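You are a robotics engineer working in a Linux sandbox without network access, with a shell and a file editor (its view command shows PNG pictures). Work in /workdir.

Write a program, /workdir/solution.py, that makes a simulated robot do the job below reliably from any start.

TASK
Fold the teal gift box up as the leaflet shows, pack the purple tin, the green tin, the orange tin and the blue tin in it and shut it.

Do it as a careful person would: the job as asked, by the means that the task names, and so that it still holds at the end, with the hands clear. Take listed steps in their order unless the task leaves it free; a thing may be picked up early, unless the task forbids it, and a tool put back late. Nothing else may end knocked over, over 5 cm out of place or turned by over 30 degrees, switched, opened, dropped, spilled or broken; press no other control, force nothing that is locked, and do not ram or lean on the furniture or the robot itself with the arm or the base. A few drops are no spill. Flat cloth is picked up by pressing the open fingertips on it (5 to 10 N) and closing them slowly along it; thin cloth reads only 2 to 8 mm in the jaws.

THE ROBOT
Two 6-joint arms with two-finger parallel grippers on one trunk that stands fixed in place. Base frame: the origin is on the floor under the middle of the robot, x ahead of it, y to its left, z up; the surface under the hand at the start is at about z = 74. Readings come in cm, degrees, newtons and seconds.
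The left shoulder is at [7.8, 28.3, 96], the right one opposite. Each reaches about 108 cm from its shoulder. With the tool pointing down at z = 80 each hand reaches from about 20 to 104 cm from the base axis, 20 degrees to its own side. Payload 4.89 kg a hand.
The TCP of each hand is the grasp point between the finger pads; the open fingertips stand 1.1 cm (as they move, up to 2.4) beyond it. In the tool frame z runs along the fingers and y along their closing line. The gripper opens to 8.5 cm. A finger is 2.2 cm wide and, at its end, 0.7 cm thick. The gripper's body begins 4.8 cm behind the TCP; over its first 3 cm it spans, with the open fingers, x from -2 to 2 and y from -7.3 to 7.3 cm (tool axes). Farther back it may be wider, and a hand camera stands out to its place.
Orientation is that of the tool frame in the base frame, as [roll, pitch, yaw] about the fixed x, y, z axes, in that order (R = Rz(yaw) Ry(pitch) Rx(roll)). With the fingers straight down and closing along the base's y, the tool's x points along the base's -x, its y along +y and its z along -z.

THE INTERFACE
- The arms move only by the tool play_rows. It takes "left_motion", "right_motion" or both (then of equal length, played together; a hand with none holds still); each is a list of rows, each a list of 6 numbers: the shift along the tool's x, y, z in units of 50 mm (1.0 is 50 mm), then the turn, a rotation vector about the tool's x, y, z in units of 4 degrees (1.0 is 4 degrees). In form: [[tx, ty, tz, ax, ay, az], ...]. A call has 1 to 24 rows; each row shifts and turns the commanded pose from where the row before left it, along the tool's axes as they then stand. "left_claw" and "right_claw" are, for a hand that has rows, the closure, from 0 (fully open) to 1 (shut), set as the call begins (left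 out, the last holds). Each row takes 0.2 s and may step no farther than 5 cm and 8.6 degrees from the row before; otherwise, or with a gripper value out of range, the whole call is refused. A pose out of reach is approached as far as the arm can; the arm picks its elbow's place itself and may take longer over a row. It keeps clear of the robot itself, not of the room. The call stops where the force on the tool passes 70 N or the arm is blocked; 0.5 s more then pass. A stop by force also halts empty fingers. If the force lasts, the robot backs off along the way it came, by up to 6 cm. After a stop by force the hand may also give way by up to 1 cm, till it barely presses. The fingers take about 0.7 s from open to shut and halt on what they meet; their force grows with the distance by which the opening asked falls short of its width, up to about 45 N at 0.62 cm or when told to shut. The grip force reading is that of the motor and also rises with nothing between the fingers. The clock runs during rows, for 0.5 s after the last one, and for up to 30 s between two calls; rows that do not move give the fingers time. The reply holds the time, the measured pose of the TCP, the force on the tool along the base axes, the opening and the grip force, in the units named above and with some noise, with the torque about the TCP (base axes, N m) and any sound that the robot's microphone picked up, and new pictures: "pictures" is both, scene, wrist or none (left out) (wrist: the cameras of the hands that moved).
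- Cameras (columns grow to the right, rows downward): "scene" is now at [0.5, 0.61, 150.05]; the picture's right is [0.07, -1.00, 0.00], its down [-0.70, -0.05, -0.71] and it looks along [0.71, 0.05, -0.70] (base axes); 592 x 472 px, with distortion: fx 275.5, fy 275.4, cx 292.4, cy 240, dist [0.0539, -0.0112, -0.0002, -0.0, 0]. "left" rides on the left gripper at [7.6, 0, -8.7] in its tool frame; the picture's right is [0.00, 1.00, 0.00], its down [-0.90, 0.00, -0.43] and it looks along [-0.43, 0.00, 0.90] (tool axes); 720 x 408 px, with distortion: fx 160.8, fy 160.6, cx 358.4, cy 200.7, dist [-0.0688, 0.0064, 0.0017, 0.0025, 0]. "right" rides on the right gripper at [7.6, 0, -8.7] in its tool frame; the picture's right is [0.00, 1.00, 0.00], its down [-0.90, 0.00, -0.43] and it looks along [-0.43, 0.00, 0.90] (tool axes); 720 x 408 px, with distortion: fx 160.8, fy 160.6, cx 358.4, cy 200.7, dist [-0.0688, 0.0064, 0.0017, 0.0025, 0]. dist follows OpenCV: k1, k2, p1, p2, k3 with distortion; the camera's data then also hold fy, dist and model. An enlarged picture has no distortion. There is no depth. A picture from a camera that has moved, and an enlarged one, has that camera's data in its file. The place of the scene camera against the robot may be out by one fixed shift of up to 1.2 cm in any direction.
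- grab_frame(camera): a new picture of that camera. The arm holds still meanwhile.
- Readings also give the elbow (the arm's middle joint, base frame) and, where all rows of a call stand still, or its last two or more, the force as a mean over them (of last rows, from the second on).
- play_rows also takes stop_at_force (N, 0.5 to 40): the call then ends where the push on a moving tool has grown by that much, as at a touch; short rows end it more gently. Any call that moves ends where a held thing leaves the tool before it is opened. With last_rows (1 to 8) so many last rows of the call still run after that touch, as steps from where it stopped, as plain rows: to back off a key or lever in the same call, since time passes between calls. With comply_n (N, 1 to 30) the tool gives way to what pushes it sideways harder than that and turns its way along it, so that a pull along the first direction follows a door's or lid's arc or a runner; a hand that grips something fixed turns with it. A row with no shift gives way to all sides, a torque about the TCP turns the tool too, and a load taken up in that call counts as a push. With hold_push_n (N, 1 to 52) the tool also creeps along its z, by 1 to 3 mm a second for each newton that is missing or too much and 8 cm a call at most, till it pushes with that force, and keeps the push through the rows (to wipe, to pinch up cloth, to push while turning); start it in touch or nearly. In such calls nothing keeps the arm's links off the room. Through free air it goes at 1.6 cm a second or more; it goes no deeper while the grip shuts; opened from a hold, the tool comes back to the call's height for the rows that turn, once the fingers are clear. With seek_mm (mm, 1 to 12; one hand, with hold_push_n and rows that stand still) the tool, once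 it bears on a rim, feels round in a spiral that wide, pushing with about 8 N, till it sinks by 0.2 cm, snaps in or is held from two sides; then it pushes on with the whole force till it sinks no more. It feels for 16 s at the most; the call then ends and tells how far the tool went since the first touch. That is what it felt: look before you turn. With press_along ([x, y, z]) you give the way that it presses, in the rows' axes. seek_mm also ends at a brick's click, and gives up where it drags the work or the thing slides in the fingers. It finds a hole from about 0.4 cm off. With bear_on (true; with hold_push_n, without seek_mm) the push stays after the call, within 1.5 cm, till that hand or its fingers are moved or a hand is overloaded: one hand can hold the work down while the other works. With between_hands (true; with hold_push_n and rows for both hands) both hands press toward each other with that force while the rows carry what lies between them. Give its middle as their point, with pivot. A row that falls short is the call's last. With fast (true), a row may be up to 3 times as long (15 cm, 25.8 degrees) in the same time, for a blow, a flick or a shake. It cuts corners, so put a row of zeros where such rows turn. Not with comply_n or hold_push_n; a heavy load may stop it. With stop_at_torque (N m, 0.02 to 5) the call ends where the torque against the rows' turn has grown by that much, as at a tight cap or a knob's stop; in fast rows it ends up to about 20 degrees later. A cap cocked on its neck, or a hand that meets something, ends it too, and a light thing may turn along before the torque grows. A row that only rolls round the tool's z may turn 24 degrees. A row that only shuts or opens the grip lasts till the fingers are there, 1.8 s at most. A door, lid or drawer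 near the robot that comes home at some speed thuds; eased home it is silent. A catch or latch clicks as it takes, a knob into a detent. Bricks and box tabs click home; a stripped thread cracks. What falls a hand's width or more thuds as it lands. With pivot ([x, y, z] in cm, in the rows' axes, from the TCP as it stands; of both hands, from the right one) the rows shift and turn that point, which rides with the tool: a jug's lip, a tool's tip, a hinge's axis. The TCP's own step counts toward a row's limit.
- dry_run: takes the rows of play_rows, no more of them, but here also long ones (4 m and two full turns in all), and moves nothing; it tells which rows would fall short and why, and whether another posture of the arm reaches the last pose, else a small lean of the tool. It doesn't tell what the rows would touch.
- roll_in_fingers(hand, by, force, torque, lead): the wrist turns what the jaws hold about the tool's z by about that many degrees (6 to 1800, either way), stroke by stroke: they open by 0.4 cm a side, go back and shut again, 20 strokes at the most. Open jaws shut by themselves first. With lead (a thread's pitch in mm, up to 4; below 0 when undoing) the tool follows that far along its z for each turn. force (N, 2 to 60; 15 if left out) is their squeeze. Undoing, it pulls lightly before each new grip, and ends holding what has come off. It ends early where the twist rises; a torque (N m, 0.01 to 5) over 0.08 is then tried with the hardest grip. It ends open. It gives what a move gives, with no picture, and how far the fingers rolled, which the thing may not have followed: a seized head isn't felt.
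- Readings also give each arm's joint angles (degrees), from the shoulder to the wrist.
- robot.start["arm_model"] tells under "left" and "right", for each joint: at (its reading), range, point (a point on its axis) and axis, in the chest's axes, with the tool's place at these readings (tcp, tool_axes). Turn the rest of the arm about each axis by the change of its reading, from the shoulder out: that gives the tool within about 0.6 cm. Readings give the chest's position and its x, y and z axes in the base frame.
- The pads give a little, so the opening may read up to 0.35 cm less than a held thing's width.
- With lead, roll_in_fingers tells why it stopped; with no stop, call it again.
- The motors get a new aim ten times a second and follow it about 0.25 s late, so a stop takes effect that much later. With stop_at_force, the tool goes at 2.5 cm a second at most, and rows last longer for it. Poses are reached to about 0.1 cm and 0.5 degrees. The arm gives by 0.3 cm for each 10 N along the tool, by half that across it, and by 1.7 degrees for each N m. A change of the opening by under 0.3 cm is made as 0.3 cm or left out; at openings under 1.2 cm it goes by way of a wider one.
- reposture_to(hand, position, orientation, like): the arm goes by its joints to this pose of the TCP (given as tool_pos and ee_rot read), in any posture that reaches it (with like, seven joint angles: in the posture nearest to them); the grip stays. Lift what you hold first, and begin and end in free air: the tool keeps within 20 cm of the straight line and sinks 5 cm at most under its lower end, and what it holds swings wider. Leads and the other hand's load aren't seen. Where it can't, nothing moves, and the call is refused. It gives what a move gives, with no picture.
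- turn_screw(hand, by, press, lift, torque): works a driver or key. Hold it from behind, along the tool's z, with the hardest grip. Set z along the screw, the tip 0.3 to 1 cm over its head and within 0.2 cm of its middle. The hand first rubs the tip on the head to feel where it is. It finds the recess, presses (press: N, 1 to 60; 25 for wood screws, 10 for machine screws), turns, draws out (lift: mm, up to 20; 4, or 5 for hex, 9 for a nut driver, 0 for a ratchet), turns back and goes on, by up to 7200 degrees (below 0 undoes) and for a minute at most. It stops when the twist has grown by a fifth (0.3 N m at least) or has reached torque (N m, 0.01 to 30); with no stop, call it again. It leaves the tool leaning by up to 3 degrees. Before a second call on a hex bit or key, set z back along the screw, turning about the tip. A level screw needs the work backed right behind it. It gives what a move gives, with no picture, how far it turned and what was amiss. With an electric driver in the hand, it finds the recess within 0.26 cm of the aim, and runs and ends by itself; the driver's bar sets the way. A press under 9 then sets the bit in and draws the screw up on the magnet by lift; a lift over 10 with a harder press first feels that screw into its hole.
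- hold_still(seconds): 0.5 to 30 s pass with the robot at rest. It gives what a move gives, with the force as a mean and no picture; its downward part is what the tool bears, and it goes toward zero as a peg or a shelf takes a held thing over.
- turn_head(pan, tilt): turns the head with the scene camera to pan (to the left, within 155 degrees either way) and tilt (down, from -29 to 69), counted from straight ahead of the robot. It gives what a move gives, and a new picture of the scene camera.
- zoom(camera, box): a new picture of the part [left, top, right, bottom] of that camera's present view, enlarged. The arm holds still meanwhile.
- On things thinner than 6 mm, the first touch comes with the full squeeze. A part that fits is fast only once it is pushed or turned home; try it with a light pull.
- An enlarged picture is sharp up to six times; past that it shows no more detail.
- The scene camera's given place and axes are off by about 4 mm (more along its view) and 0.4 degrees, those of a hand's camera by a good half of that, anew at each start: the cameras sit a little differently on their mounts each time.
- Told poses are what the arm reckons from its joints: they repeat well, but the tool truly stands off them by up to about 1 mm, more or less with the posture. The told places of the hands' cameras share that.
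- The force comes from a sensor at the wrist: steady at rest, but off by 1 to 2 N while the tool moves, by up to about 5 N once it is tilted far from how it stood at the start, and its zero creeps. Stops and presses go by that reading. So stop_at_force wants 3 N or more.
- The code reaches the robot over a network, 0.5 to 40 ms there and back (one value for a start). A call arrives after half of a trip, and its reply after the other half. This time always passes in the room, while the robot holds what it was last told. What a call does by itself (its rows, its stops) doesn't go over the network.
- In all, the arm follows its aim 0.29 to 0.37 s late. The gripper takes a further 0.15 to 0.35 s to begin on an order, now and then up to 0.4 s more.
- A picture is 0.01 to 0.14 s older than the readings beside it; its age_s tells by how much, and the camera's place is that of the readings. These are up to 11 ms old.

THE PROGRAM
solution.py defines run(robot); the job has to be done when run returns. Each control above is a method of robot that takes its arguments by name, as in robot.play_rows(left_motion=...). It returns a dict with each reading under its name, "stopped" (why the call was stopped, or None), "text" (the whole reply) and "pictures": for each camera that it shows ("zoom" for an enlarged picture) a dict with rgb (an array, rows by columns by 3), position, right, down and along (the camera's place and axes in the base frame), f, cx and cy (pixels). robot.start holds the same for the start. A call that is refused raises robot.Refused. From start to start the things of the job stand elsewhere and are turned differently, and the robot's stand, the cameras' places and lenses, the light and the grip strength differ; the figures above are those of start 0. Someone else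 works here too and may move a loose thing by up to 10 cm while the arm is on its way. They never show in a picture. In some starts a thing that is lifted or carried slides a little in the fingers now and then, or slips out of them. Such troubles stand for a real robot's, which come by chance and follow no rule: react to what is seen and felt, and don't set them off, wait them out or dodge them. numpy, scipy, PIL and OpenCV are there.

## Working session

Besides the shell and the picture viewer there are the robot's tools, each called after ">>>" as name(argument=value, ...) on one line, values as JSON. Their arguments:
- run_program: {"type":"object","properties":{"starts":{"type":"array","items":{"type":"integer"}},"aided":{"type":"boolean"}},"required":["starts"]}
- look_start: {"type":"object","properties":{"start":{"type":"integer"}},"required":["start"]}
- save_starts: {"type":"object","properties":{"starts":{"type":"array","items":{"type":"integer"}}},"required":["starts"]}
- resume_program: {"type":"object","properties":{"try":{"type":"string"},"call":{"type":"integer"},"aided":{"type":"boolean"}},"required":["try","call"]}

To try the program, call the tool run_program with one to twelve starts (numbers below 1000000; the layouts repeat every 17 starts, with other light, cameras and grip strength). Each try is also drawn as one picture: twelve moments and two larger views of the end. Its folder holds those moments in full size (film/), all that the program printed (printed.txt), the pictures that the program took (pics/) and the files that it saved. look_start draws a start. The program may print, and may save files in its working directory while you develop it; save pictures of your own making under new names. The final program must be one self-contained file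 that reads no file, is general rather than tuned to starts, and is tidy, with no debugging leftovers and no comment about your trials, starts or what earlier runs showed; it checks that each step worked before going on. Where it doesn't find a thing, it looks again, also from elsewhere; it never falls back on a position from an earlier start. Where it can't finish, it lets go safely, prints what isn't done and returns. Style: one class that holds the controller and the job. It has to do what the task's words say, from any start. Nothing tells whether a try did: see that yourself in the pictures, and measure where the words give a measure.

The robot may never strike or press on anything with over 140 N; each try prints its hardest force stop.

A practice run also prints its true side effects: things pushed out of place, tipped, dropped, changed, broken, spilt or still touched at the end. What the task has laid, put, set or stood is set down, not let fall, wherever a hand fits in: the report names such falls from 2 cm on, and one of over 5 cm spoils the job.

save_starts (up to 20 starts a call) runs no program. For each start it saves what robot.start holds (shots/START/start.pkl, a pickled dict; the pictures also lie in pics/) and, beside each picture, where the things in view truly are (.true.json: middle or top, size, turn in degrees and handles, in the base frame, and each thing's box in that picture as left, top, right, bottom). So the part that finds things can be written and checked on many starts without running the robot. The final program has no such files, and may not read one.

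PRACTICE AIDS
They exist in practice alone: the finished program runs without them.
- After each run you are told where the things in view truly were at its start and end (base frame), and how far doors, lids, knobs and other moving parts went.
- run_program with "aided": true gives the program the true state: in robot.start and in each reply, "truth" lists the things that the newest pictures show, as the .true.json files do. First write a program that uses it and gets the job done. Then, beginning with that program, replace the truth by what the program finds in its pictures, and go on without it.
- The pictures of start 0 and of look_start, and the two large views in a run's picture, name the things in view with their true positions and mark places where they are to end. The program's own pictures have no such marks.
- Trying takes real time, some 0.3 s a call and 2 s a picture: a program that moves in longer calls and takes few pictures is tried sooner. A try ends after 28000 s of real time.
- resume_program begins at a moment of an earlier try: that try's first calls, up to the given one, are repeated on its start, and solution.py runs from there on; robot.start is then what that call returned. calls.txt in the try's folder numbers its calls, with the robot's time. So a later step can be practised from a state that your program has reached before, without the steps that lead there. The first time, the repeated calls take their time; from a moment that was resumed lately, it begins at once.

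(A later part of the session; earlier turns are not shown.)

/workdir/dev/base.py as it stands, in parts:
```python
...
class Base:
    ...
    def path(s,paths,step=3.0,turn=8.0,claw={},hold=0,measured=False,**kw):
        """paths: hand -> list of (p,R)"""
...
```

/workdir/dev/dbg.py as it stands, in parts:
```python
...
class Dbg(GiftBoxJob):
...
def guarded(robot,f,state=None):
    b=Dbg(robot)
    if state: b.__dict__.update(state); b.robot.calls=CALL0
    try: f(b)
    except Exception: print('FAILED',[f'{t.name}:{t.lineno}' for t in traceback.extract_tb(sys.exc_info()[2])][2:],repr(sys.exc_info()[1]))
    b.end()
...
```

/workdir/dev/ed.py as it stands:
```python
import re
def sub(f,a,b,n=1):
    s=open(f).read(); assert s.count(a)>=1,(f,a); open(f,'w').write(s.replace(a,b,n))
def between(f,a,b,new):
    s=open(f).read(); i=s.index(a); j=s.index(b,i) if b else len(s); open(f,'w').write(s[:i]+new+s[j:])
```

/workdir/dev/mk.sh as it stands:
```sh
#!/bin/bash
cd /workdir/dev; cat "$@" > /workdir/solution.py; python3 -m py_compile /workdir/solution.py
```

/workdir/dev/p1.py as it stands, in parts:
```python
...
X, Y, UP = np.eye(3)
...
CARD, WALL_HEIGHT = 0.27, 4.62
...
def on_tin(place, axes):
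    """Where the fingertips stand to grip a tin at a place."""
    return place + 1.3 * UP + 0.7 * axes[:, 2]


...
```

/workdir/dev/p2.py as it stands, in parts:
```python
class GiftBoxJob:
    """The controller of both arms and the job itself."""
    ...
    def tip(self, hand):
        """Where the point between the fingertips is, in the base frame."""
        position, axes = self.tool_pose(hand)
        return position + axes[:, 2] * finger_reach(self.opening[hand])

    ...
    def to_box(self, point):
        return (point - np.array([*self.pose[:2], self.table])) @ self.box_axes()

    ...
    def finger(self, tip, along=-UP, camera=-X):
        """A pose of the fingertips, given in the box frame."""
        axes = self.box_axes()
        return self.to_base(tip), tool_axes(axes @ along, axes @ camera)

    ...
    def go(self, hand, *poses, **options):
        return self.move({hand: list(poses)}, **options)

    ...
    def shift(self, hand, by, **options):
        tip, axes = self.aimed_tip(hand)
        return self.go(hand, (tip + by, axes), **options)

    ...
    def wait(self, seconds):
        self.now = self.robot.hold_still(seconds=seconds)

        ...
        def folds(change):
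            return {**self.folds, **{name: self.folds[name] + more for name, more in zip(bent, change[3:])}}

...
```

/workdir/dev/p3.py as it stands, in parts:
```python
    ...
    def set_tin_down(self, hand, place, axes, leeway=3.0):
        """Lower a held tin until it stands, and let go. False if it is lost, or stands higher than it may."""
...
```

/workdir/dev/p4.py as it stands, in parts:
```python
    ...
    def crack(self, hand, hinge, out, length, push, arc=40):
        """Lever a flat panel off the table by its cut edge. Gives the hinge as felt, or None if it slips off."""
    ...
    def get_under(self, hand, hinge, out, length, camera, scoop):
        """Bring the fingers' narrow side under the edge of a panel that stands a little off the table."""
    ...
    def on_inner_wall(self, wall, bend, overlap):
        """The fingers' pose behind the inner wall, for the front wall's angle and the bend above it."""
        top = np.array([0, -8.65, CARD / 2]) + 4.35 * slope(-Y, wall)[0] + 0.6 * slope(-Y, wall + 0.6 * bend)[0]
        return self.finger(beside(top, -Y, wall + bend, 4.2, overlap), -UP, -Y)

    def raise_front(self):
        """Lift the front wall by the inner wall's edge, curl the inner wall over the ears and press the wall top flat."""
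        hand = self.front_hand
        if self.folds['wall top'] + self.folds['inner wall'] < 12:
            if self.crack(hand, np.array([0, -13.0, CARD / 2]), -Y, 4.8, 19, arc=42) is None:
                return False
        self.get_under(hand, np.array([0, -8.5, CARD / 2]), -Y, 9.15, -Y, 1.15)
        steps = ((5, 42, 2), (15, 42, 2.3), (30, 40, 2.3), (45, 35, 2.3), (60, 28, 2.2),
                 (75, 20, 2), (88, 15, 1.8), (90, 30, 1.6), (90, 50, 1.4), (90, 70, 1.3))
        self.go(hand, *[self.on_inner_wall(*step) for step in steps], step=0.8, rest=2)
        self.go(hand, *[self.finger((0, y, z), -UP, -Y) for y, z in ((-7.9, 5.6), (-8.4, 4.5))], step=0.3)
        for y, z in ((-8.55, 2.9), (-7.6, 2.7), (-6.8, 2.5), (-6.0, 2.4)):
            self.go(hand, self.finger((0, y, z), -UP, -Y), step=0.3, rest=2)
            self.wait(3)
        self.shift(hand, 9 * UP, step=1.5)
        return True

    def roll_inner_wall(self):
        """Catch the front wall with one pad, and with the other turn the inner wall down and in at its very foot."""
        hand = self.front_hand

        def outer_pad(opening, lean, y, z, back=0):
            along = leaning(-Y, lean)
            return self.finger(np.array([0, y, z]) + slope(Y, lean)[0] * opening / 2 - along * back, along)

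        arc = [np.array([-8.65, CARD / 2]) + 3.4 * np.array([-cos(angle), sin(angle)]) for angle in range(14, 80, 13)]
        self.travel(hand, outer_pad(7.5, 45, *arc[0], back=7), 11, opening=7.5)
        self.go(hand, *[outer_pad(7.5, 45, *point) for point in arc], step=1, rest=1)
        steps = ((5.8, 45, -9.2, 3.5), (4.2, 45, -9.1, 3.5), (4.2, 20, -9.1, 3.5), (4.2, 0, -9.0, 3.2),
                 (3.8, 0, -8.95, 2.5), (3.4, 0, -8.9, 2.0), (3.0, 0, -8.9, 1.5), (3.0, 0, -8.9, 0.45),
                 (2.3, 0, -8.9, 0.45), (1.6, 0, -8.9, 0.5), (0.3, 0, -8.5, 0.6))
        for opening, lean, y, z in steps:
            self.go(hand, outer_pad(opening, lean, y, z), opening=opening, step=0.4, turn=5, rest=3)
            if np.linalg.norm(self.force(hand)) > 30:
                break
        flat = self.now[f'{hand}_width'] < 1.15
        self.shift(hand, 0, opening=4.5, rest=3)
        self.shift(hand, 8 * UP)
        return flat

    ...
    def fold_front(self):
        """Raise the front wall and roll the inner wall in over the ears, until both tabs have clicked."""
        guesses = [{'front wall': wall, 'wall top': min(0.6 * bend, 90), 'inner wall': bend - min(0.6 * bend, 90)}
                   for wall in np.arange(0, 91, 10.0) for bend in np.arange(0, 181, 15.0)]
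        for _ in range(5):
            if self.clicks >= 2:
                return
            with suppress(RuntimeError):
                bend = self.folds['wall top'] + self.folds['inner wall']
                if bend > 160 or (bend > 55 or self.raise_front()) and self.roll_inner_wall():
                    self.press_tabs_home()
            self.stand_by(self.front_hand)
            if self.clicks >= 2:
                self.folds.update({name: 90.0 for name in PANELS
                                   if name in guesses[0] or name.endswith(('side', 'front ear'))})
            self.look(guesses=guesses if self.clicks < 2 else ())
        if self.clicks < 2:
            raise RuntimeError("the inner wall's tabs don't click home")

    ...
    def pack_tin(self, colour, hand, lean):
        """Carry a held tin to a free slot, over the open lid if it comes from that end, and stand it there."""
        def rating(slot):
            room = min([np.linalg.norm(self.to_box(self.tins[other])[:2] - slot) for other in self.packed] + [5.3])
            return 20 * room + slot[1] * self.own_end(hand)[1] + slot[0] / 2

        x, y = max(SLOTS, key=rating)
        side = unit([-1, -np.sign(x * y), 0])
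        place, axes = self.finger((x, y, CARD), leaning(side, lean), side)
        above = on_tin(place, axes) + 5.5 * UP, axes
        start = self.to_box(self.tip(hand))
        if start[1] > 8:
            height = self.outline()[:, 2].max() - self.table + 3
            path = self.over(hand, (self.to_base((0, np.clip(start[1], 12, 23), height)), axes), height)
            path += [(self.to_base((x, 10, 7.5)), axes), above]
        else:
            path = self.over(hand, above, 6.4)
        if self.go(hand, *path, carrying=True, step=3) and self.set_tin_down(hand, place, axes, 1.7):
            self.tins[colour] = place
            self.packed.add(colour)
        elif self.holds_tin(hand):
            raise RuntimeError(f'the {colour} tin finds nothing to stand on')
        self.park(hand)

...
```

```bash
cd /workdir/dev; mkdir -p old/v4; cp p?.py old/v4; python3 - <<'E'
from ed import *
between('p4.py',"    def raise_front(self):","    def roll_inner_wall",'''    def raise_front(self, inward):
        """Lift the front wall by the inner wall's edge, curl that over the ears and press the wall's top flat."""
        hand = self.front_hand
        if self.folds['wall top'] + self.folds['inner wall'] < 12:
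            if self.crack(hand, np.array([0, -13.0, CARD / 2]), -Y, 4.8, 19, arc=42) is None:
                return False
        self.get_under(hand, np.array([0, -8.5, CARD / 2]), -Y, 9.15, -Y, 1.15)
        steps = ((5, 42, 2), (15, 42, 2.3), (30, 40, 2.3), (45, 35, 2.3), (60, 28, 2.2),
                 (75, 20, 2), (88, 15, 1.8), (90, 30, 1.6), (90, 50, 1.4), (90, 70, 1.3))
        self.go(hand, *[self.on_inner_wall(*step) for step in steps], step=0.8, rest=2)
        pressing = [self.finger((0, y + inward, z), -UP, -Y) for y, z in ((-8.1, 5.7), (-8.62, 5.1), (-8.68, 2.9))]
        self.go(hand, *pressing, step=0.3, rest=2)
        self.wait(3)
        flat = self.tip(hand)[2] < self.table + WALL_HEIGHT + 0.2
        self.shift(hand, 9 * UP, step=1.5)
        return flat

''')
sub('p4.py',"""        for _ in range(5):
            if self.clicks >= 2:
                return
            with suppress(RuntimeError):
                bend = self.folds['wall top'] + self.folds['inner wall']
                if bend > 160 or (bend > 55 or self.raise_front()) and self.roll_inner_wall():
""","""        for _ in range(5):
            if self.clicks >= 2:
                return
            with suppress(RuntimeError):
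                bend = self.folds['wall top'] + self.folds['inner wall']
                raised = bend > 55 or self.raise_front(0.3 if self.folds['front wall'] > 30 else 0)
                if bend > 160 or raised and self.roll_inner_wall():
""")
sub('p4.py',"""        if self.go(hand, *path, carrying=True, step=3) and self.set_tin_down(hand, place, axes, 1.7):
""","""        path.append((on_tin(place, axes) + 2.7 * UP, axes))
        if self.go(hand, *path, carrying=True, step=3) and self.set_tin_down(hand, place, axes, 1.7):
""")
E
awk 'length>120{print FILENAME":"FNR": "length}' p1.py p2.py p3.py p4.py p5.py; ./mk.sh p1.py p2.py p3.py p4.py p5.py; python3 -m pyflakes ../solution.py 2>&1 | head; cat p5.py; for n in $(grep -oP '^\s*def \K\w+|^[A-Z_]+(?=[ ,])|(?<=, )[A-Z_]{3,}(?=[ ,].*=)' ../solution.py | sort -u); do c=$(grep -cw $n ../solution.py); [ $c -lt 2 ] && echo unused $n; done
```

```text
python3.13: No module named pyflakes
def run(robot):
    GiftBoxJob(robot).run()
unused __init__
```

```bash
cd /workdir/dev; cat > rfull.py <<'E'
def run(robot):
    def f(b):
        b.verbose=('raise_front','roll_inner_wall')
        pl=b.play
        def play(**a):
            fr=sys._getframe(1); n=[]
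            while fr: n.append(fr.f_code.co_name); fr=fr.f_back
            return pl(**a,pictures='scene' if 'roll_inner_wall' in n and b.to_box(b.tip(b.front_hand))[2]<1.8 else 'none')
        b.play=play
        b.run()
    guarded(robot,f)
E
./mk.sh p1.py p2.py p3.py p4.py dbg.py rfull.py
```

```text
(no output)
```

>>> run_program(starts=[34,35,36,37,39,41,42,44], aided=true)

```text
start 34: the program ran to its end; ended at 37 s after 17 calls; force stops 0; side effects: none; picture: runs/090_start34/film.png
truly, at the start (base frame, cm): teal gift box middle [76.9, 8.8, 74.1], turned 9.0 degrees; purple tin middle [80.6, -19.3, 75.1], turned -122.0 degrees; teal gift box inside top [76.9, 9.0, 74.3], turned 9.0 degrees; green tin middle [62.9, 47.6, 75.1], turned 110.0 degrees; orange tin middle [84.1, -33.5, 75.1], turned 47.0 degrees; blue tin middle [95.4, 26.5, 75.1], turned 107.0 degrees; teal gift box left lid wing middle [64.2, 28.5, 74.1], turned to 0.0 degrees (shut 90.0, open 0.0); teal gift box lid middle [73.5, 29.7, 74.1], turned to 0.0 degrees (shut 90.0, open 0.0); teal gift box left back ear middle [65.0, 17.8, 74.1], turned to 0.0 degrees (shut 90.0, open 0.0); teal gift box lid flap middle [71.9, 39.4, 74.1], turned to 0.0 degrees (shut 90.0, open 0.0); teal gift box left front ear middle [68.5, -3.7, 74.1], turned to -0.0 degrees (shut 90.0, open 0.0); teal gift box back wall middle [75.1, 19.5, 74.1], turned to -0.0 degrees (shut 90.0, open 0.0); teal gift box right lid wing middle [82.7, 31.5, 74.1], turned to 0.0 degrees (shut 90.0, open 0.0); teal gift box inner wall middle [79.4, -6.7, 74.1], turned to 0.0 degrees (shut 90.0, open 0.0); teal gift box wall top middle [79.0, -4.3, 74.1], turned to 0.0 degrees (shut 90.0, open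 0.0); teal gift box front wall middle [78.6, -1.9, 74.1], turned to -0.0 degrees (shut 90.0, open 0.0)
truly, at the end (base frame, cm): teal gift box middle [76.9, 8.8, 74.2], turned 9.0 degrees; purple tin middle [80.6, -19.3, 75.1], turned -122.0 degrees; teal gift box inside top [76.9, 9.0, 74.3], turned 9.0 degrees; green tin middle [62.9, 47.6, 75.1], turned 110.0 degrees; orange tin middle [84.1, -33.5, 75.1], turned 47.0 degrees; blue tin middle [95.4, 26.5, 75.1], turned 107.0 degrees
truly, parts that move: teal gift box left lid wing turns from 90 (shut) to 0 (open) degrees: 0 at the start, 0 to 0 on the way, 0 at the end; teal gift box lid turns from 90 (shut) to 0 (open) degrees: 0 at the start, 0 to 0 on the way, 0 at the end; teal gift box left back ear turns from 90 (shut) to 0 (open) degrees: 0 at the start, 0 to 0 on the way, 0 at the end; teal gift box lid flap turns from 90 (shut) to 0 (open) degrees: 0 at the start, 0 to 0 on the way, 0 at the end; teal gift box left front ear turns from 90 (shut) to 0 (open) degrees: -0 at the start, -0 to -0 on the way, 0 at the end; teal gift box back wall turns from 90 (shut) to 0 (open) degrees: -0 at the start, -0 to -0 on the way, -0 at the end; teal gift box right lid wing turns from 90 (shut) to 0 (open) degrees: 0 at the start, 0 to 0 on the way, 0 at the end; teal gift box inner wall turns from 90 (shut) to 0 (open) degrees: 0 at the start, 0 to 0 on the way, -0 at the end
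FAILED ['run:1504', 'attempt:1568', 'save:1550'] AttributeError("Can't get local object 'run.<locals>.f.<locals>.play'")

start 35: the program ran to its end; ended at 36 s after 17 calls; force stops 0; side effects: none; picture: runs/090_start35/film.png
truly, at the start (base frame, cm): teal gift box middle [76.1, -11.7, 74.1], turned 32.0 degrees; purple tin middle [70.3, -37.5, 75.1], turned 18.0 degrees; teal gift box inside top [76.0, -11.6, 74.3], turned 32.0 degrees; green tin middle [75.3, 31.8, 75.1], turned 126.0 degrees; orange tin middle [71.9, -46.3, 75.1], turned -160.0 degrees; blue tin middle [79.3, 22.0, 75.1], turned -130.0 degrees; teal gift box lid flap middle [59.6, 14.5, 74.1], turned to 0.0 degrees (shut 90.0, open 0.0); teal gift box left side middle [67.3, -17.2, 74.1], turned to 0.0 degrees (shut 90.0, open 0.0); teal gift box left back ear middle [61.6, -8.1, 74.1], turned to 0.0 degrees (shut 90.0, open 0.0); teal gift box left lid wing middle [56.8, 1.4, 74.1], turned to 0.0 degrees (shut 90.0, open 0.0); teal gift box lid middle [64.8, 6.2, 74.1], turned to -0.0 degrees (shut 90.0, open 0.0); teal gift box left front ear middle [73.2, -26.6, 74.1], turned to -0.0 degrees (shut 90.0, open 0.0); teal gift box right lid wing middle [72.6, 11.4, 74.1], turned to 0.0 degrees (shut 90.0, open 0.0); teal gift box back wall middle [70.3, -2.6, 74.1], turned to -0.0 degrees (shut 90.0, open 0.0); teal gift box front wall middle [81.8, -20.9, 74.1], turned to -0.0 degrees (shut 90.0, open 0.0); teal gift box right back ear middle [79.1, 2.8, 74.1], turned to 0.0 degrees (shut 90.0, open 0.0)
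truly, at the end (base frame, cm): teal gift box middle [76.1, -11.7, 74.1], turned 32.0 degrees; purple tin middle [70.3, -37.5, 75.1], turned 18.0 degrees; teal gift box inside top [76.0, -11.6, 74.3], turned 32.0 degrees; green tin middle [75.3, 31.8, 75.1], turned 126.0 degrees; orange tin middle [71.9, -46.3, 75.1], turned -160.0 degrees; blue tin middle [79.3, 22.0, 75.1], turned -130.0 degrees
truly, parts that move: teal gift box lid flap turns from 90 (shut) to 0 (open) degrees: 0 at the start, 0 to 0 on the way, 0 at the end; teal gift box left side turns from 90 (shut) to 0 (open) degrees: 0 at the start, 0 to 0 on the way, 0 at the end; teal gift box left back ear turns from 90 (shut) to 0 (open) degrees: 0 at the start, 0 to 0 on the way, 0 at the end; teal gift box left lid wing turns from 90 (shut) to 0 (open) degrees: 0 at the start, 0 to 0 on the way, 0 at the end; teal gift box lid turns from 90 (shut) to 0 (open) degrees: -0 at the start, -0 to -0 on the way, -0 at the end; teal gift box left front ear turns from 90 (shut) to 0 (open) degrees: -0 at the start, -0 to -0 on the way, 0 at the end; teal gift box right lid wing turns from 90 (shut) to 0 (open) degrees: 0 at the start, 0 to 0 on the way, 0 at the end; teal gift box back wall turns from 90 (shut) to 0 (open) degrees: -0 at the start, -0 to -0 on the way, 0 at the end
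FAILED ['run:1504', 'attempt:1568', 'save:1550'] AttributeError("Can't get local object 'run.<locals>.f.<locals>.play'")

start 36: the program ran to its end; ended at 36 s after 17 calls; force stops 0; side effects: none; picture: runs/090_start36/film.png
truly, at the start (base frame, cm): teal gift box middle [74.0, -7.3, 74.1], turned -22.0 degrees; purple tin middle [88.2, -24.9, 75.1], turned -138.0 degrees; teal gift box inside top [74.0, -7.1, 74.3], turned -22.0 degrees; green tin middle [65.0, 29.0, 75.1], turned 8.0 degrees; orange tin middle [77.4, -37.9, 75.1], turned -88.0 degrees; blue tin middle [74.0, 30.8, 75.1], turned 146.0 degrees; teal gift box inner wall middle [68.0, -21.9, 74.1], turned to 0.0 degrees (shut 90.0, open 0.0); teal gift box wall top middle [68.9, -19.6, 74.1], turned to 0.0 degrees (shut 90.0, open 0.0); teal gift box left front ear middle [60.3, -13.6, 74.1], turned to -0.0 degrees (shut 90.0, open 0.0); teal gift box front wall middle [69.9, -17.3, 74.1], turned to -0.0 degrees (shut 90.0, open 0.0); teal gift box left back ear middle [68.5, 6.6, 74.1], turned to 0.0 degrees (shut 90.0, open 0.0); teal gift box left lid wing middle [73.4, 16.1, 74.1], turned to 0.0 degrees (shut 90.0, open 0.0); teal gift box right front ear middle [79.3, -21.4, 74.1], turned to -0.0 degrees (shut 90.0, open 0.0); teal gift box left side middle [64.4, -3.4, 74.1], turned to 0.0 degrees (shut 90.0, open 0.0); teal gift box lid middle [81.9, 12.3, 74.1], turned to 0.0 degrees (shut 90.0, open 0.0); teal gift box back wall middle [78.0, 2.8, 74.1], turned to -0.0 degrees (shut 90.0, open 0.0)
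truly, at the end (base frame, cm): teal gift box middle [74.0, -7.3, 74.1], turned -22.0 degrees; purple tin middle [88.2, -24.9, 75.1], turned -138.0 degrees; teal gift box inside top [74.0, -7.1, 74.3], turned -22.0 degrees; green tin middle [65.0, 29.0, 75.1], turned 8.0 degrees; orange tin middle [77.4, -37.9, 75.1], turned -88.0 degrees; blue tin middle [74.0, 30.8, 75.1], turned 146.0 degrees
truly, parts that move: teal gift box inner wall turns from 90 (shut) to 0 (open) degrees: 0 at the start, 0 to 0 on the way, -0 at the end; teal gift box wall top turns from 90 (shut) to 0 (open) degrees: 0 at the start, 0 to 0 on the way, -0 at the end; teal gift box left front ear turns from 90 (shut) to 0 (open) degrees: -0 at the start, -0 to -0 on the way, -0 at the end; teal gift box front wall turns from 90 (shut) to 0 (open) degrees: -0 at the start, -0 to -0 on the way, -0 at the end; teal gift box left back ear turns from 90 (shut) to 0 (open) degrees: 0 at the start, 0 to 0 on the way, 0 at the end; teal gift box left lid wing turns from 90 (shut) to 0 (open) degrees: 0 at the start, 0 to 0 on the way, 0 at the end; teal gift box right front ear turns from 90 (shut) to 0 (open) degrees: -0 at the start, -0 to -0 on the way, -0 at the end; teal gift box left side turns from 90 (shut) to 0 (open) degrees: 0 at the start, 0 to 0 on the way, 0 at the end
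FAILED ['run:1504', 'attempt:1568', 'save:1550'] AttributeError("Can't get local object 'run.<locals>.f.<locals>.play'")

start 37: the program ran to its end; ended at 36 s after 17 calls; force stops 0; side effects: none; picture: runs/090_start37/film.png
truly, at the start (base frame, cm): teal gift box middle [71.8, -8.5, 74.1], turned -13.0 degrees; purple tin middle [61.8, -35.0, 75.1], turned 94.0 degrees; teal gift box inside top [71.8, -8.3, 74.3], turned -13.0 degrees; green tin middle [78.5, 32.1, 75.1], turned -63.0 degrees; orange tin middle [86.6, -34.6, 75.1], turned -85.0 degrees; blue tin middle [89.0, 24.0, 75.1], turned -32.0 degrees; teal gift box inner wall middle [68.1, -23.8, 74.1], turned to 0.0 degrees (shut 90.0, open 0.0); teal gift box wall top middle [68.7, -21.4, 74.1], turned to -0.0 degrees (shut 90.0, open 0.0); teal gift box left front ear middle [59.2, -16.8, 74.1], turned to -0.0 degrees (shut 90.0, open 0.0); teal gift box front wall middle [69.3, -19.0, 74.1], turned to -0.0 degrees (shut 90.0, open 0.0); teal gift box right front ear middle [79.2, -21.6, 74.1], turned to -0.0 degrees (shut 90.0, open 0.0); teal gift box left lid wing middle [67.7, 14.5, 74.1], turned to 0.0 degrees (shut 90.0, open 0.0); teal gift box left back ear middle [64.3, 4.4, 74.1], turned to 0.0 degrees (shut 90.0, open 0.0); teal gift box left side middle [61.8, -6.1, 74.1], turned to 0.0 degrees (shut 90.0, open 0.0); teal gift box lid middle [76.7, 12.1, 74.1], turned to 0.0 degrees (shut 90.0, open 0.0); teal gift box right side middle [81.8, -10.9, 74.1], turned to 0.0 degrees (shut 90.0, open 0.0)
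truly, at the end (base frame, cm): teal gift box middle [71.8, -8.5, 74.1], turned -13.0 degrees; purple tin middle [61.8, -35.0, 75.1], turned 94.0 degrees; teal gift box inside top [71.8, -8.3, 74.3], turned -13.0 degrees; green tin middle [78.5, 32.1, 75.1], turned -63.0 degrees; orange tin middle [86.6, -34.6, 75.1], turned -85.0 degrees; blue tin middle [89.0, 24.0, 75.1], turned -32.0 degrees
truly, parts that move: teal gift box inner wall turns from 90 (shut) to 0 (open) degrees: 0 at the start, 0 to 0 on the way, -0 at the end; teal gift box wall top turns from 90 (shut) to 0 (open) degrees: -0 at the start, -0 to -0 on the way, -0 at the end; teal gift box left front ear turns from 90 (shut) to 0 (open) degrees: -0 at the start, -0 to -0 on the way, 0 at the end; teal gift box front wall turns from 90 (shut) to 0 (open) degrees: -0 at the start, -0 to -0 on the way, 0 at the end; teal gift box right front ear turns from 90 (shut) to 0 (open) degrees: -0 at the start, -0 to -0 on the way, 0 at the end; teal gift box left lid wing turns from 90 (shut) to 0 (open) degrees: 0 at the start, 0 to 0 on the way, 0 at the end; teal gift box left back ear turns from 90 (shut) to 0 (open) degrees: 0 at the start, 0 to 0 on the way, 0 at the end; teal gift box left side turns from 90 (shut) to 0 (open) degrees: 0 at the start, 0 to 0 on the way, 0 at the end
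FAILED ['run:1504', 'attempt:1568', 'save:1550'] AttributeError("Can't get local object 'run.<locals>.f.<locals>.play'")

start 39: the program ran to its end; ended at 37 s after 17 calls; force stops 0; side effects: none; picture: runs/090_start39/film.png
truly, at the start (base frame, cm): teal gift box middle [70.0, -7.3, 74.1], turned 25.0 degrees; purple tin middle [94.1, -33.0, 75.1], turned -11.0 degrees; teal gift box inside top [69.9, -7.1, 74.3], turned 25.0 degrees; green tin middle [82.4, 14.8, 75.1], turned 61.0 degrees; orange tin middle [77.0, -38.0, 75.1], turned -150.0 degrees; blue tin middle [74.2, 25.6, 75.1], turned -112.0 degrees; teal gift box left front ear middle [65.3, -21.6, 74.1], turned to -0.0 degrees (shut 90.0, open 0.0); teal gift box left side middle [60.6, -11.6, 74.1], turned to 0.0 degrees (shut 90.0, open 0.0); teal gift box wall top middle [75.6, -19.4, 74.1], turned to -0.0 degrees (shut 90.0, open 0.0); teal gift box front wall middle [74.6, -17.1, 74.1], turned to -0.0 degrees (shut 90.0, open 0.0); teal gift box inner wall middle [76.6, -21.6, 74.1], turned to 0.0 degrees (shut 90.0, open 0.0); teal gift box left back ear middle [56.1, -1.9, 74.1], turned to 0.0 degrees (shut 90.0, open 0.0); teal gift box right front ear middle [84.0, -13.0, 74.1], turned to -0.0 degrees (shut 90.0, open 0.0); teal gift box back wall middle [65.4, 2.5, 74.1], turned to -0.0 degrees (shut 90.0, open 0.0); teal gift box right side middle [79.4, -2.9, 74.1], turned to 0.0 degrees (shut 90.0, open 0.0); teal gift box left lid wing middle [52.5, 8.2, 74.1], turned to 0.0 degrees (shut 90.0, open 0.0)
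truly, at the end (base frame, cm): teal gift box middle [70.0, -7.3, 74.1], turned 25.0 degrees; purple tin middle [94.1, -33.0, 75.1], turned -11.0 degrees; teal gift box inside top [69.9, -7.1, 74.3], turned 25.0 degrees; green tin middle [82.4, 14.8, 75.1], turned 61.0 degrees; orange tin middle [77.0, -38.0, 75.1], turned -150.0 degrees; blue tin middle [74.2, 25.6, 75.1], turned -112.0 degrees
truly, parts that move: teal gift box left front ear turns from 90 (shut) to 0 (open) degrees: -0 at the start, -0 to -0 on the way, 0 at the end; teal gift box left side turns from 90 (shut) to 0 (open) degrees: 0 at the start, 0 to 0 on the way, 0 at the end; teal gift box wall top turns from 90 (shut) to 0 (open) degrees: -0 at the start, -0 to -0 on the way, -0 at the end; teal gift box front wall turns from 90 (shut) to 0 (open) degrees: -0 at the start, -0 to -0 on the way, 0 at the end; teal gift box inner wall turns from 90 (shut) to 0 (open) degrees: 0 at the start, 0 to 0 on the way, -0 at the end; teal gift box left back ear turns from 90 (shut) to 0 (open) degrees: 0 at the start, 0 to 0 on the way, 0 at the end; teal gift box right front ear turns from 90 (shut) to 0 (open) degrees: -0 at the start, -0 to -0 on the way, 0 at the end; teal gift box back wall turns from 90 (shut) to 0 (open) degrees: -0 at the start, -0 to -0 on the way, 0 at the end
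FAILED ['run:1504', 'attempt:1568', 'save:1550'] AttributeError("Can't get local object 'run.<locals>.f.<locals>.play'")

start 41: the program ran to its end; ended at 37 s after 17 calls; force stops 0; side effects: none; picture: runs/090_start41/film.png
truly, at the start (base frame, cm): teal gift box middle [73.6, 7.1, 74.1], turned -48.0 degrees; purple tin middle [68.8, -32.4, 75.1], turned -25.0 degrees; teal gift box inside top [73.7, 7.2, 74.3], turned -48.0 degrees; green tin middle [74.9, 33.3, 75.1], turned -111.0 degrees; orange tin middle [73.7, -17.5, 75.1], turned 115.0 degrees; blue tin middle [87.8, 41.2, 75.1], turned -176.0 degrees; teal gift box inner wall middle [61.9, -3.4, 74.1], turned to 0.0 degrees (shut 90.0, open 0.0); teal gift box wall top middle [63.7, -1.7, 74.1], turned to -0.0 degrees (shut 90.0, open 0.0); teal gift box front wall middle [65.5, -0.1, 74.1], turned to -0.0 degrees (shut 90.0, open 0.0); teal gift box right front ear middle [72.2, -7.9, 74.1], turned to -0.0 degrees (shut 90.0, open 0.0); teal gift box left front ear middle [58.5, 7.5, 74.1], turned to -0.0 degrees (shut 90.0, open 0.0); teal gift box left side middle [66.8, 14.8, 74.1], turned to 0.0 degrees (shut 90.0, open 0.0); teal gift box right side middle [80.5, -0.6, 74.1], turned to 0.0 degrees (shut 90.0, open 0.0); teal gift box left back ear middle [74.8, 22.0, 74.1], turned to 0.0 degrees (shut 90.0, open 0.0)
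truly, at the end (base frame, cm): teal gift box middle [73.6, 7.1, 74.1], turned -48.0 degrees; purple tin middle [68.8, -32.4, 75.1], turned -25.0 degrees; teal gift box inside top [73.7, 7.2, 74.3], turned -48.0 degrees; green tin middle [74.9, 33.3, 75.1], turned -111.0 degrees; orange tin middle [73.7, -17.5, 75.1], turned 115.0 degrees; blue tin middle [87.8, 41.2, 75.1], turned -176.0 degrees
truly, parts that move: teal gift box inner wall turns from 90 (shut) to 0 (open) degrees: 0 at the start, 0 to 0 on the way, -0 at the end; teal gift box wall top turns from 90 (shut) to 0 (open) degrees: -0 at the start, -0 to -0 on the way, -0 at the end; teal gift box front wall turns from 90 (shut) to 0 (open) degrees: -0 at the start, -0 to -0 on the way, 0 at the end; teal gift box right front ear turns from 90 (shut) to 0 (open) degrees: -0 at the start, -0 to -0 on the way, 0 at the end; teal gift box left front ear turns from 90 (shut) to 0 (open) degrees: -0 at the start, -0 to -0 on the way, 0 at the end; teal gift box left side turns from 90 (shut) to 0 (open) degrees: 0 at the start, 0 to 0 on the way, 0 at the end; teal gift box right side turns from 90 (shut) to 0 (open) degrees: 0 at the start, 0 to 0 on the way, 0 at the end; teal gift box left back ear turns from 90 (shut) to 0 (open) degrees: 0 at the start, 0 to 0 on the way, 0 at the end
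FAILED ['run:1504', 'attempt:1568', 'save:1550'] AttributeError("Can't get local object 'run.<locals>.f.<locals>.play'")

start 42: the program ran to its end; ended at 36 s after 17 calls; force stops 0; side effects: none; picture: runs/090_start42/film.png
truly, at the start (base frame, cm): teal gift box middle [79.2, -15.5, 74.1], turned 22.0 degrees; purple tin middle [68.1, -38.1, 75.1], turned -109.0 degrees; teal gift box inside top [79.1, -15.3, 74.3], turned 22.0 degrees; green tin middle [70.5, 23.7, 75.1], turned 29.0 degrees; orange tin middle [93.4, -38.6, 75.1], turned -25.0 degrees; blue tin middle [81.1, 29.6, 75.1], turned 25.0 degrees; teal gift box left front ear middle [73.7, -29.5, 74.1], turned to -0.0 degrees (shut 90.0, open 0.0); teal gift box left side middle [69.6, -19.2, 74.1], turned to 0.0 degrees (shut 90.0, open 0.0); teal gift box front wall middle [83.2, -25.5, 74.1], turned to -0.0 degrees (shut 90.0, open 0.0); teal gift box wall top middle [84.1, -27.8, 74.1], turned to 0.0 degrees (shut 90.0, open 0.0); teal gift box left back ear middle [65.7, -9.2, 74.1], turned to 0.0 degrees (shut 90.0, open 0.0); teal gift box inner wall middle [85.0, -30.1, 74.1], turned to 0.0 degrees (shut 90.0, open 0.0); teal gift box lid flap middle [67.8, 13.4, 74.1], turned to 0.0 degrees (shut 90.0, open 0.0); teal gift box back wall middle [75.2, -5.4, 74.1], turned to -0.0 degrees (shut 90.0, open 0.0); teal gift box left lid wing middle [62.6, 1.0, 74.1], turned to 0.0 degrees (shut 90.0, open 0.0); teal gift box right front ear middle [92.8, -21.9, 74.1], turned to -0.0 degrees (shut 90.0, open 0.0)
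truly, at the end (base frame, cm): teal gift box middle [79.2, -15.5, 74.1], turned 22.0 degrees; purple tin middle [68.1, -38.1, 75.1], turned -109.0 degrees; teal gift box inside top [79.1, -15.3, 74.3], turned 22.0 degrees; green tin middle [70.5, 23.7, 75.1], turned 29.0 degrees; orange tin middle [93.4, -38.6, 75.1], turned -25.0 degrees; blue tin middle [81.1, 29.6, 75.1], turned 25.0 degrees
truly, parts that move: teal gift box left front ear turns from 90 (shut) to 0 (open) degrees: -0 at the start, -0 to -0 on the way, 0 at the end; teal gift box left side turns from 90 (shut) to 0 (open) degrees: 0 at the start, 0 to 0 on the way, 0 at the end; teal gift box front wall turns from 90 (shut) to 0 (open) degrees: -0 at the start, -0 to -0 on the way, 0 at the end; teal gift box wall top turns from 90 (shut) to 0 (open) degrees: 0 at the start, 0 to 0 on the way, -0 at the end; teal gift box left back ear turns from 90 (shut) to 0 (open) degrees: 0 at the start, 0 to 0 on the way, 0 at the end; teal gift box inner wall turns from 90 (shut) to 0 (open) degrees: 0 at the start, 0 to 0 on the way, -0 at the end; teal gift box lid flap turns from 90 (shut) to 0 (open) degrees: 0 at the start, 0 to 0 on the way, 0 at the end; teal gift box back wall turns from 90 (shut) to 0 (open) degrees: -0 at the start, -0 to -0 on the way, 0 at the end
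FAILED ['run:1504', 'attempt:1568', 'save:1550'] AttributeError("Can't get local object 'run.<locals>.f.<locals>.play'")

start 44: the program ran to its end; ended at 37 s after 17 calls; force stops 0; side effects: none; picture: runs/090_start44/film.png
truly, at the start (base frame, cm): teal gift box middle [74.5, -9.8, 74.1], turned 9.0 degrees; purple tin middle [76.2, -33.6, 75.1], turned -42.0 degrees; teal gift box inside top [74.5, -9.6, 74.3], turned 9.0 degrees; green tin middle [87.7, 28.8, 75.1], turned 72.0 degrees; orange tin middle [87.8, -34.6, 75.1], turned 175.0 degrees; blue tin middle [90.6, 18.8, 75.1], turned -74.0 degrees; teal gift box left front ear middle [66.0, -22.2, 74.1], turned to -0.0 degrees (shut 90.0, open 0.0); teal gift box lid flap middle [69.9, 20.9, 74.1], turned to 0.0 degrees (shut 90.0, open 0.0); teal gift box left lid wing middle [62.0, 10.0, 74.1], turned to 0.0 degrees (shut 90.0, open 0.0); teal gift box inner wall middle [76.9, -25.3, 74.1], turned to 0.0 degrees (shut 90.0, open 0.0); teal gift box lid middle [71.3, 11.1, 74.1], turned to 0.0 degrees (shut 90.0, open 0.0); teal gift box wall top middle [76.5, -22.9, 74.1], turned to 0.0 degrees (shut 90.0, open 0.0); teal gift box front wall middle [76.1, -20.5, 74.1], turned to -0.0 degrees (shut 90.0, open 0.0); teal gift box left side middle [64.3, -11.3, 74.1], turned to 0.0 degrees (shut 90.0, open 0.0); teal gift box right lid wing middle [80.5, 12.8, 74.1], turned to 0.0 degrees (shut 90.0, open 0.0); teal gift box left back ear middle [62.7, -0.7, 74.1], turned to 0.0 degrees (shut 90.0, open 0.0)
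truly, at the end (base frame, cm): teal gift box middle [74.5, -9.8, 74.1], turned 9.0 degrees; purple tin middle [76.2, -33.6, 75.1], turned -42.0 degrees; teal gift box inside top [74.5, -9.6, 74.3], turned 9.0 degrees; green tin middle [87.7, 28.8, 75.1], turned 72.0 degrees; orange tin middle [87.8, -34.6, 75.1], turned 175.0 degrees; blue tin middle [90.6, 18.8, 75.1], turned -74.0 degrees
truly, parts that move: teal gift box left front ear turns from 90 (shut) to 0 (open) degrees: -0 at the start, -0 to -0 on the way, 0 at the end; teal gift box lid flap turns from 90 (shut) to 0 (open) degrees: 0 at the start, 0 to 0 on the way, 0 at the end; teal gift box left lid wing turns from 90 (shut) to 0 (open) degrees: 0 at the start, 0 to 0 on the way, 0 at the end; teal gift box inner wall turns from 90 (shut) to 0 (open) degrees: 0 at the start, 0 to 0 on the way, -0 at the end; teal gift box lid turns from 90 (shut) to 0 (open) degrees: 0 at the start, 0 to 0 on the way, -0 at the end; teal gift box wall top turns from 90 (shut) to 0 (open) degrees: 0 at the start, 0 to 0 on the way, -0 at the end; teal gift box front wall turns from 90 (shut) to 0 (open) degrees: -0 at the start, -0 to -0 on the way, 0 at the end; teal gift box left side turns from 90 (shut) to 0 (open) degrees: 0 at the start, 0 to 0 on the way, 0 at the end
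FAILED ['run:1504', 'attempt:1568', 'save:1550'] AttributeError("Can't get local object 'run.<locals>.f.<locals>.play'")
```

```bash
cd /workdir/dev; cat > rfull.py <<'E'
def _play(s,**a):
    fr=sys._getframe(1); n=[]
    while fr: n.append(fr.f_code.co_name); fr=fr.f_back
    return GiftBoxJob.play(s,**a,pictures='scene' if 'roll_inner_wall' in n and s.to_box(s.tip(s.front_hand))[2]<1.8 else 'none')
Dbg.play=_play
def run(robot):
    def f(b):
        b.verbose=('raise_front','roll_inner_wall')
        b.run()
    guarded(robot,f)
E
./mk.sh p1.py p2.py p3.py p4.py dbg.py rfull.py
```

```text
(no output)
```

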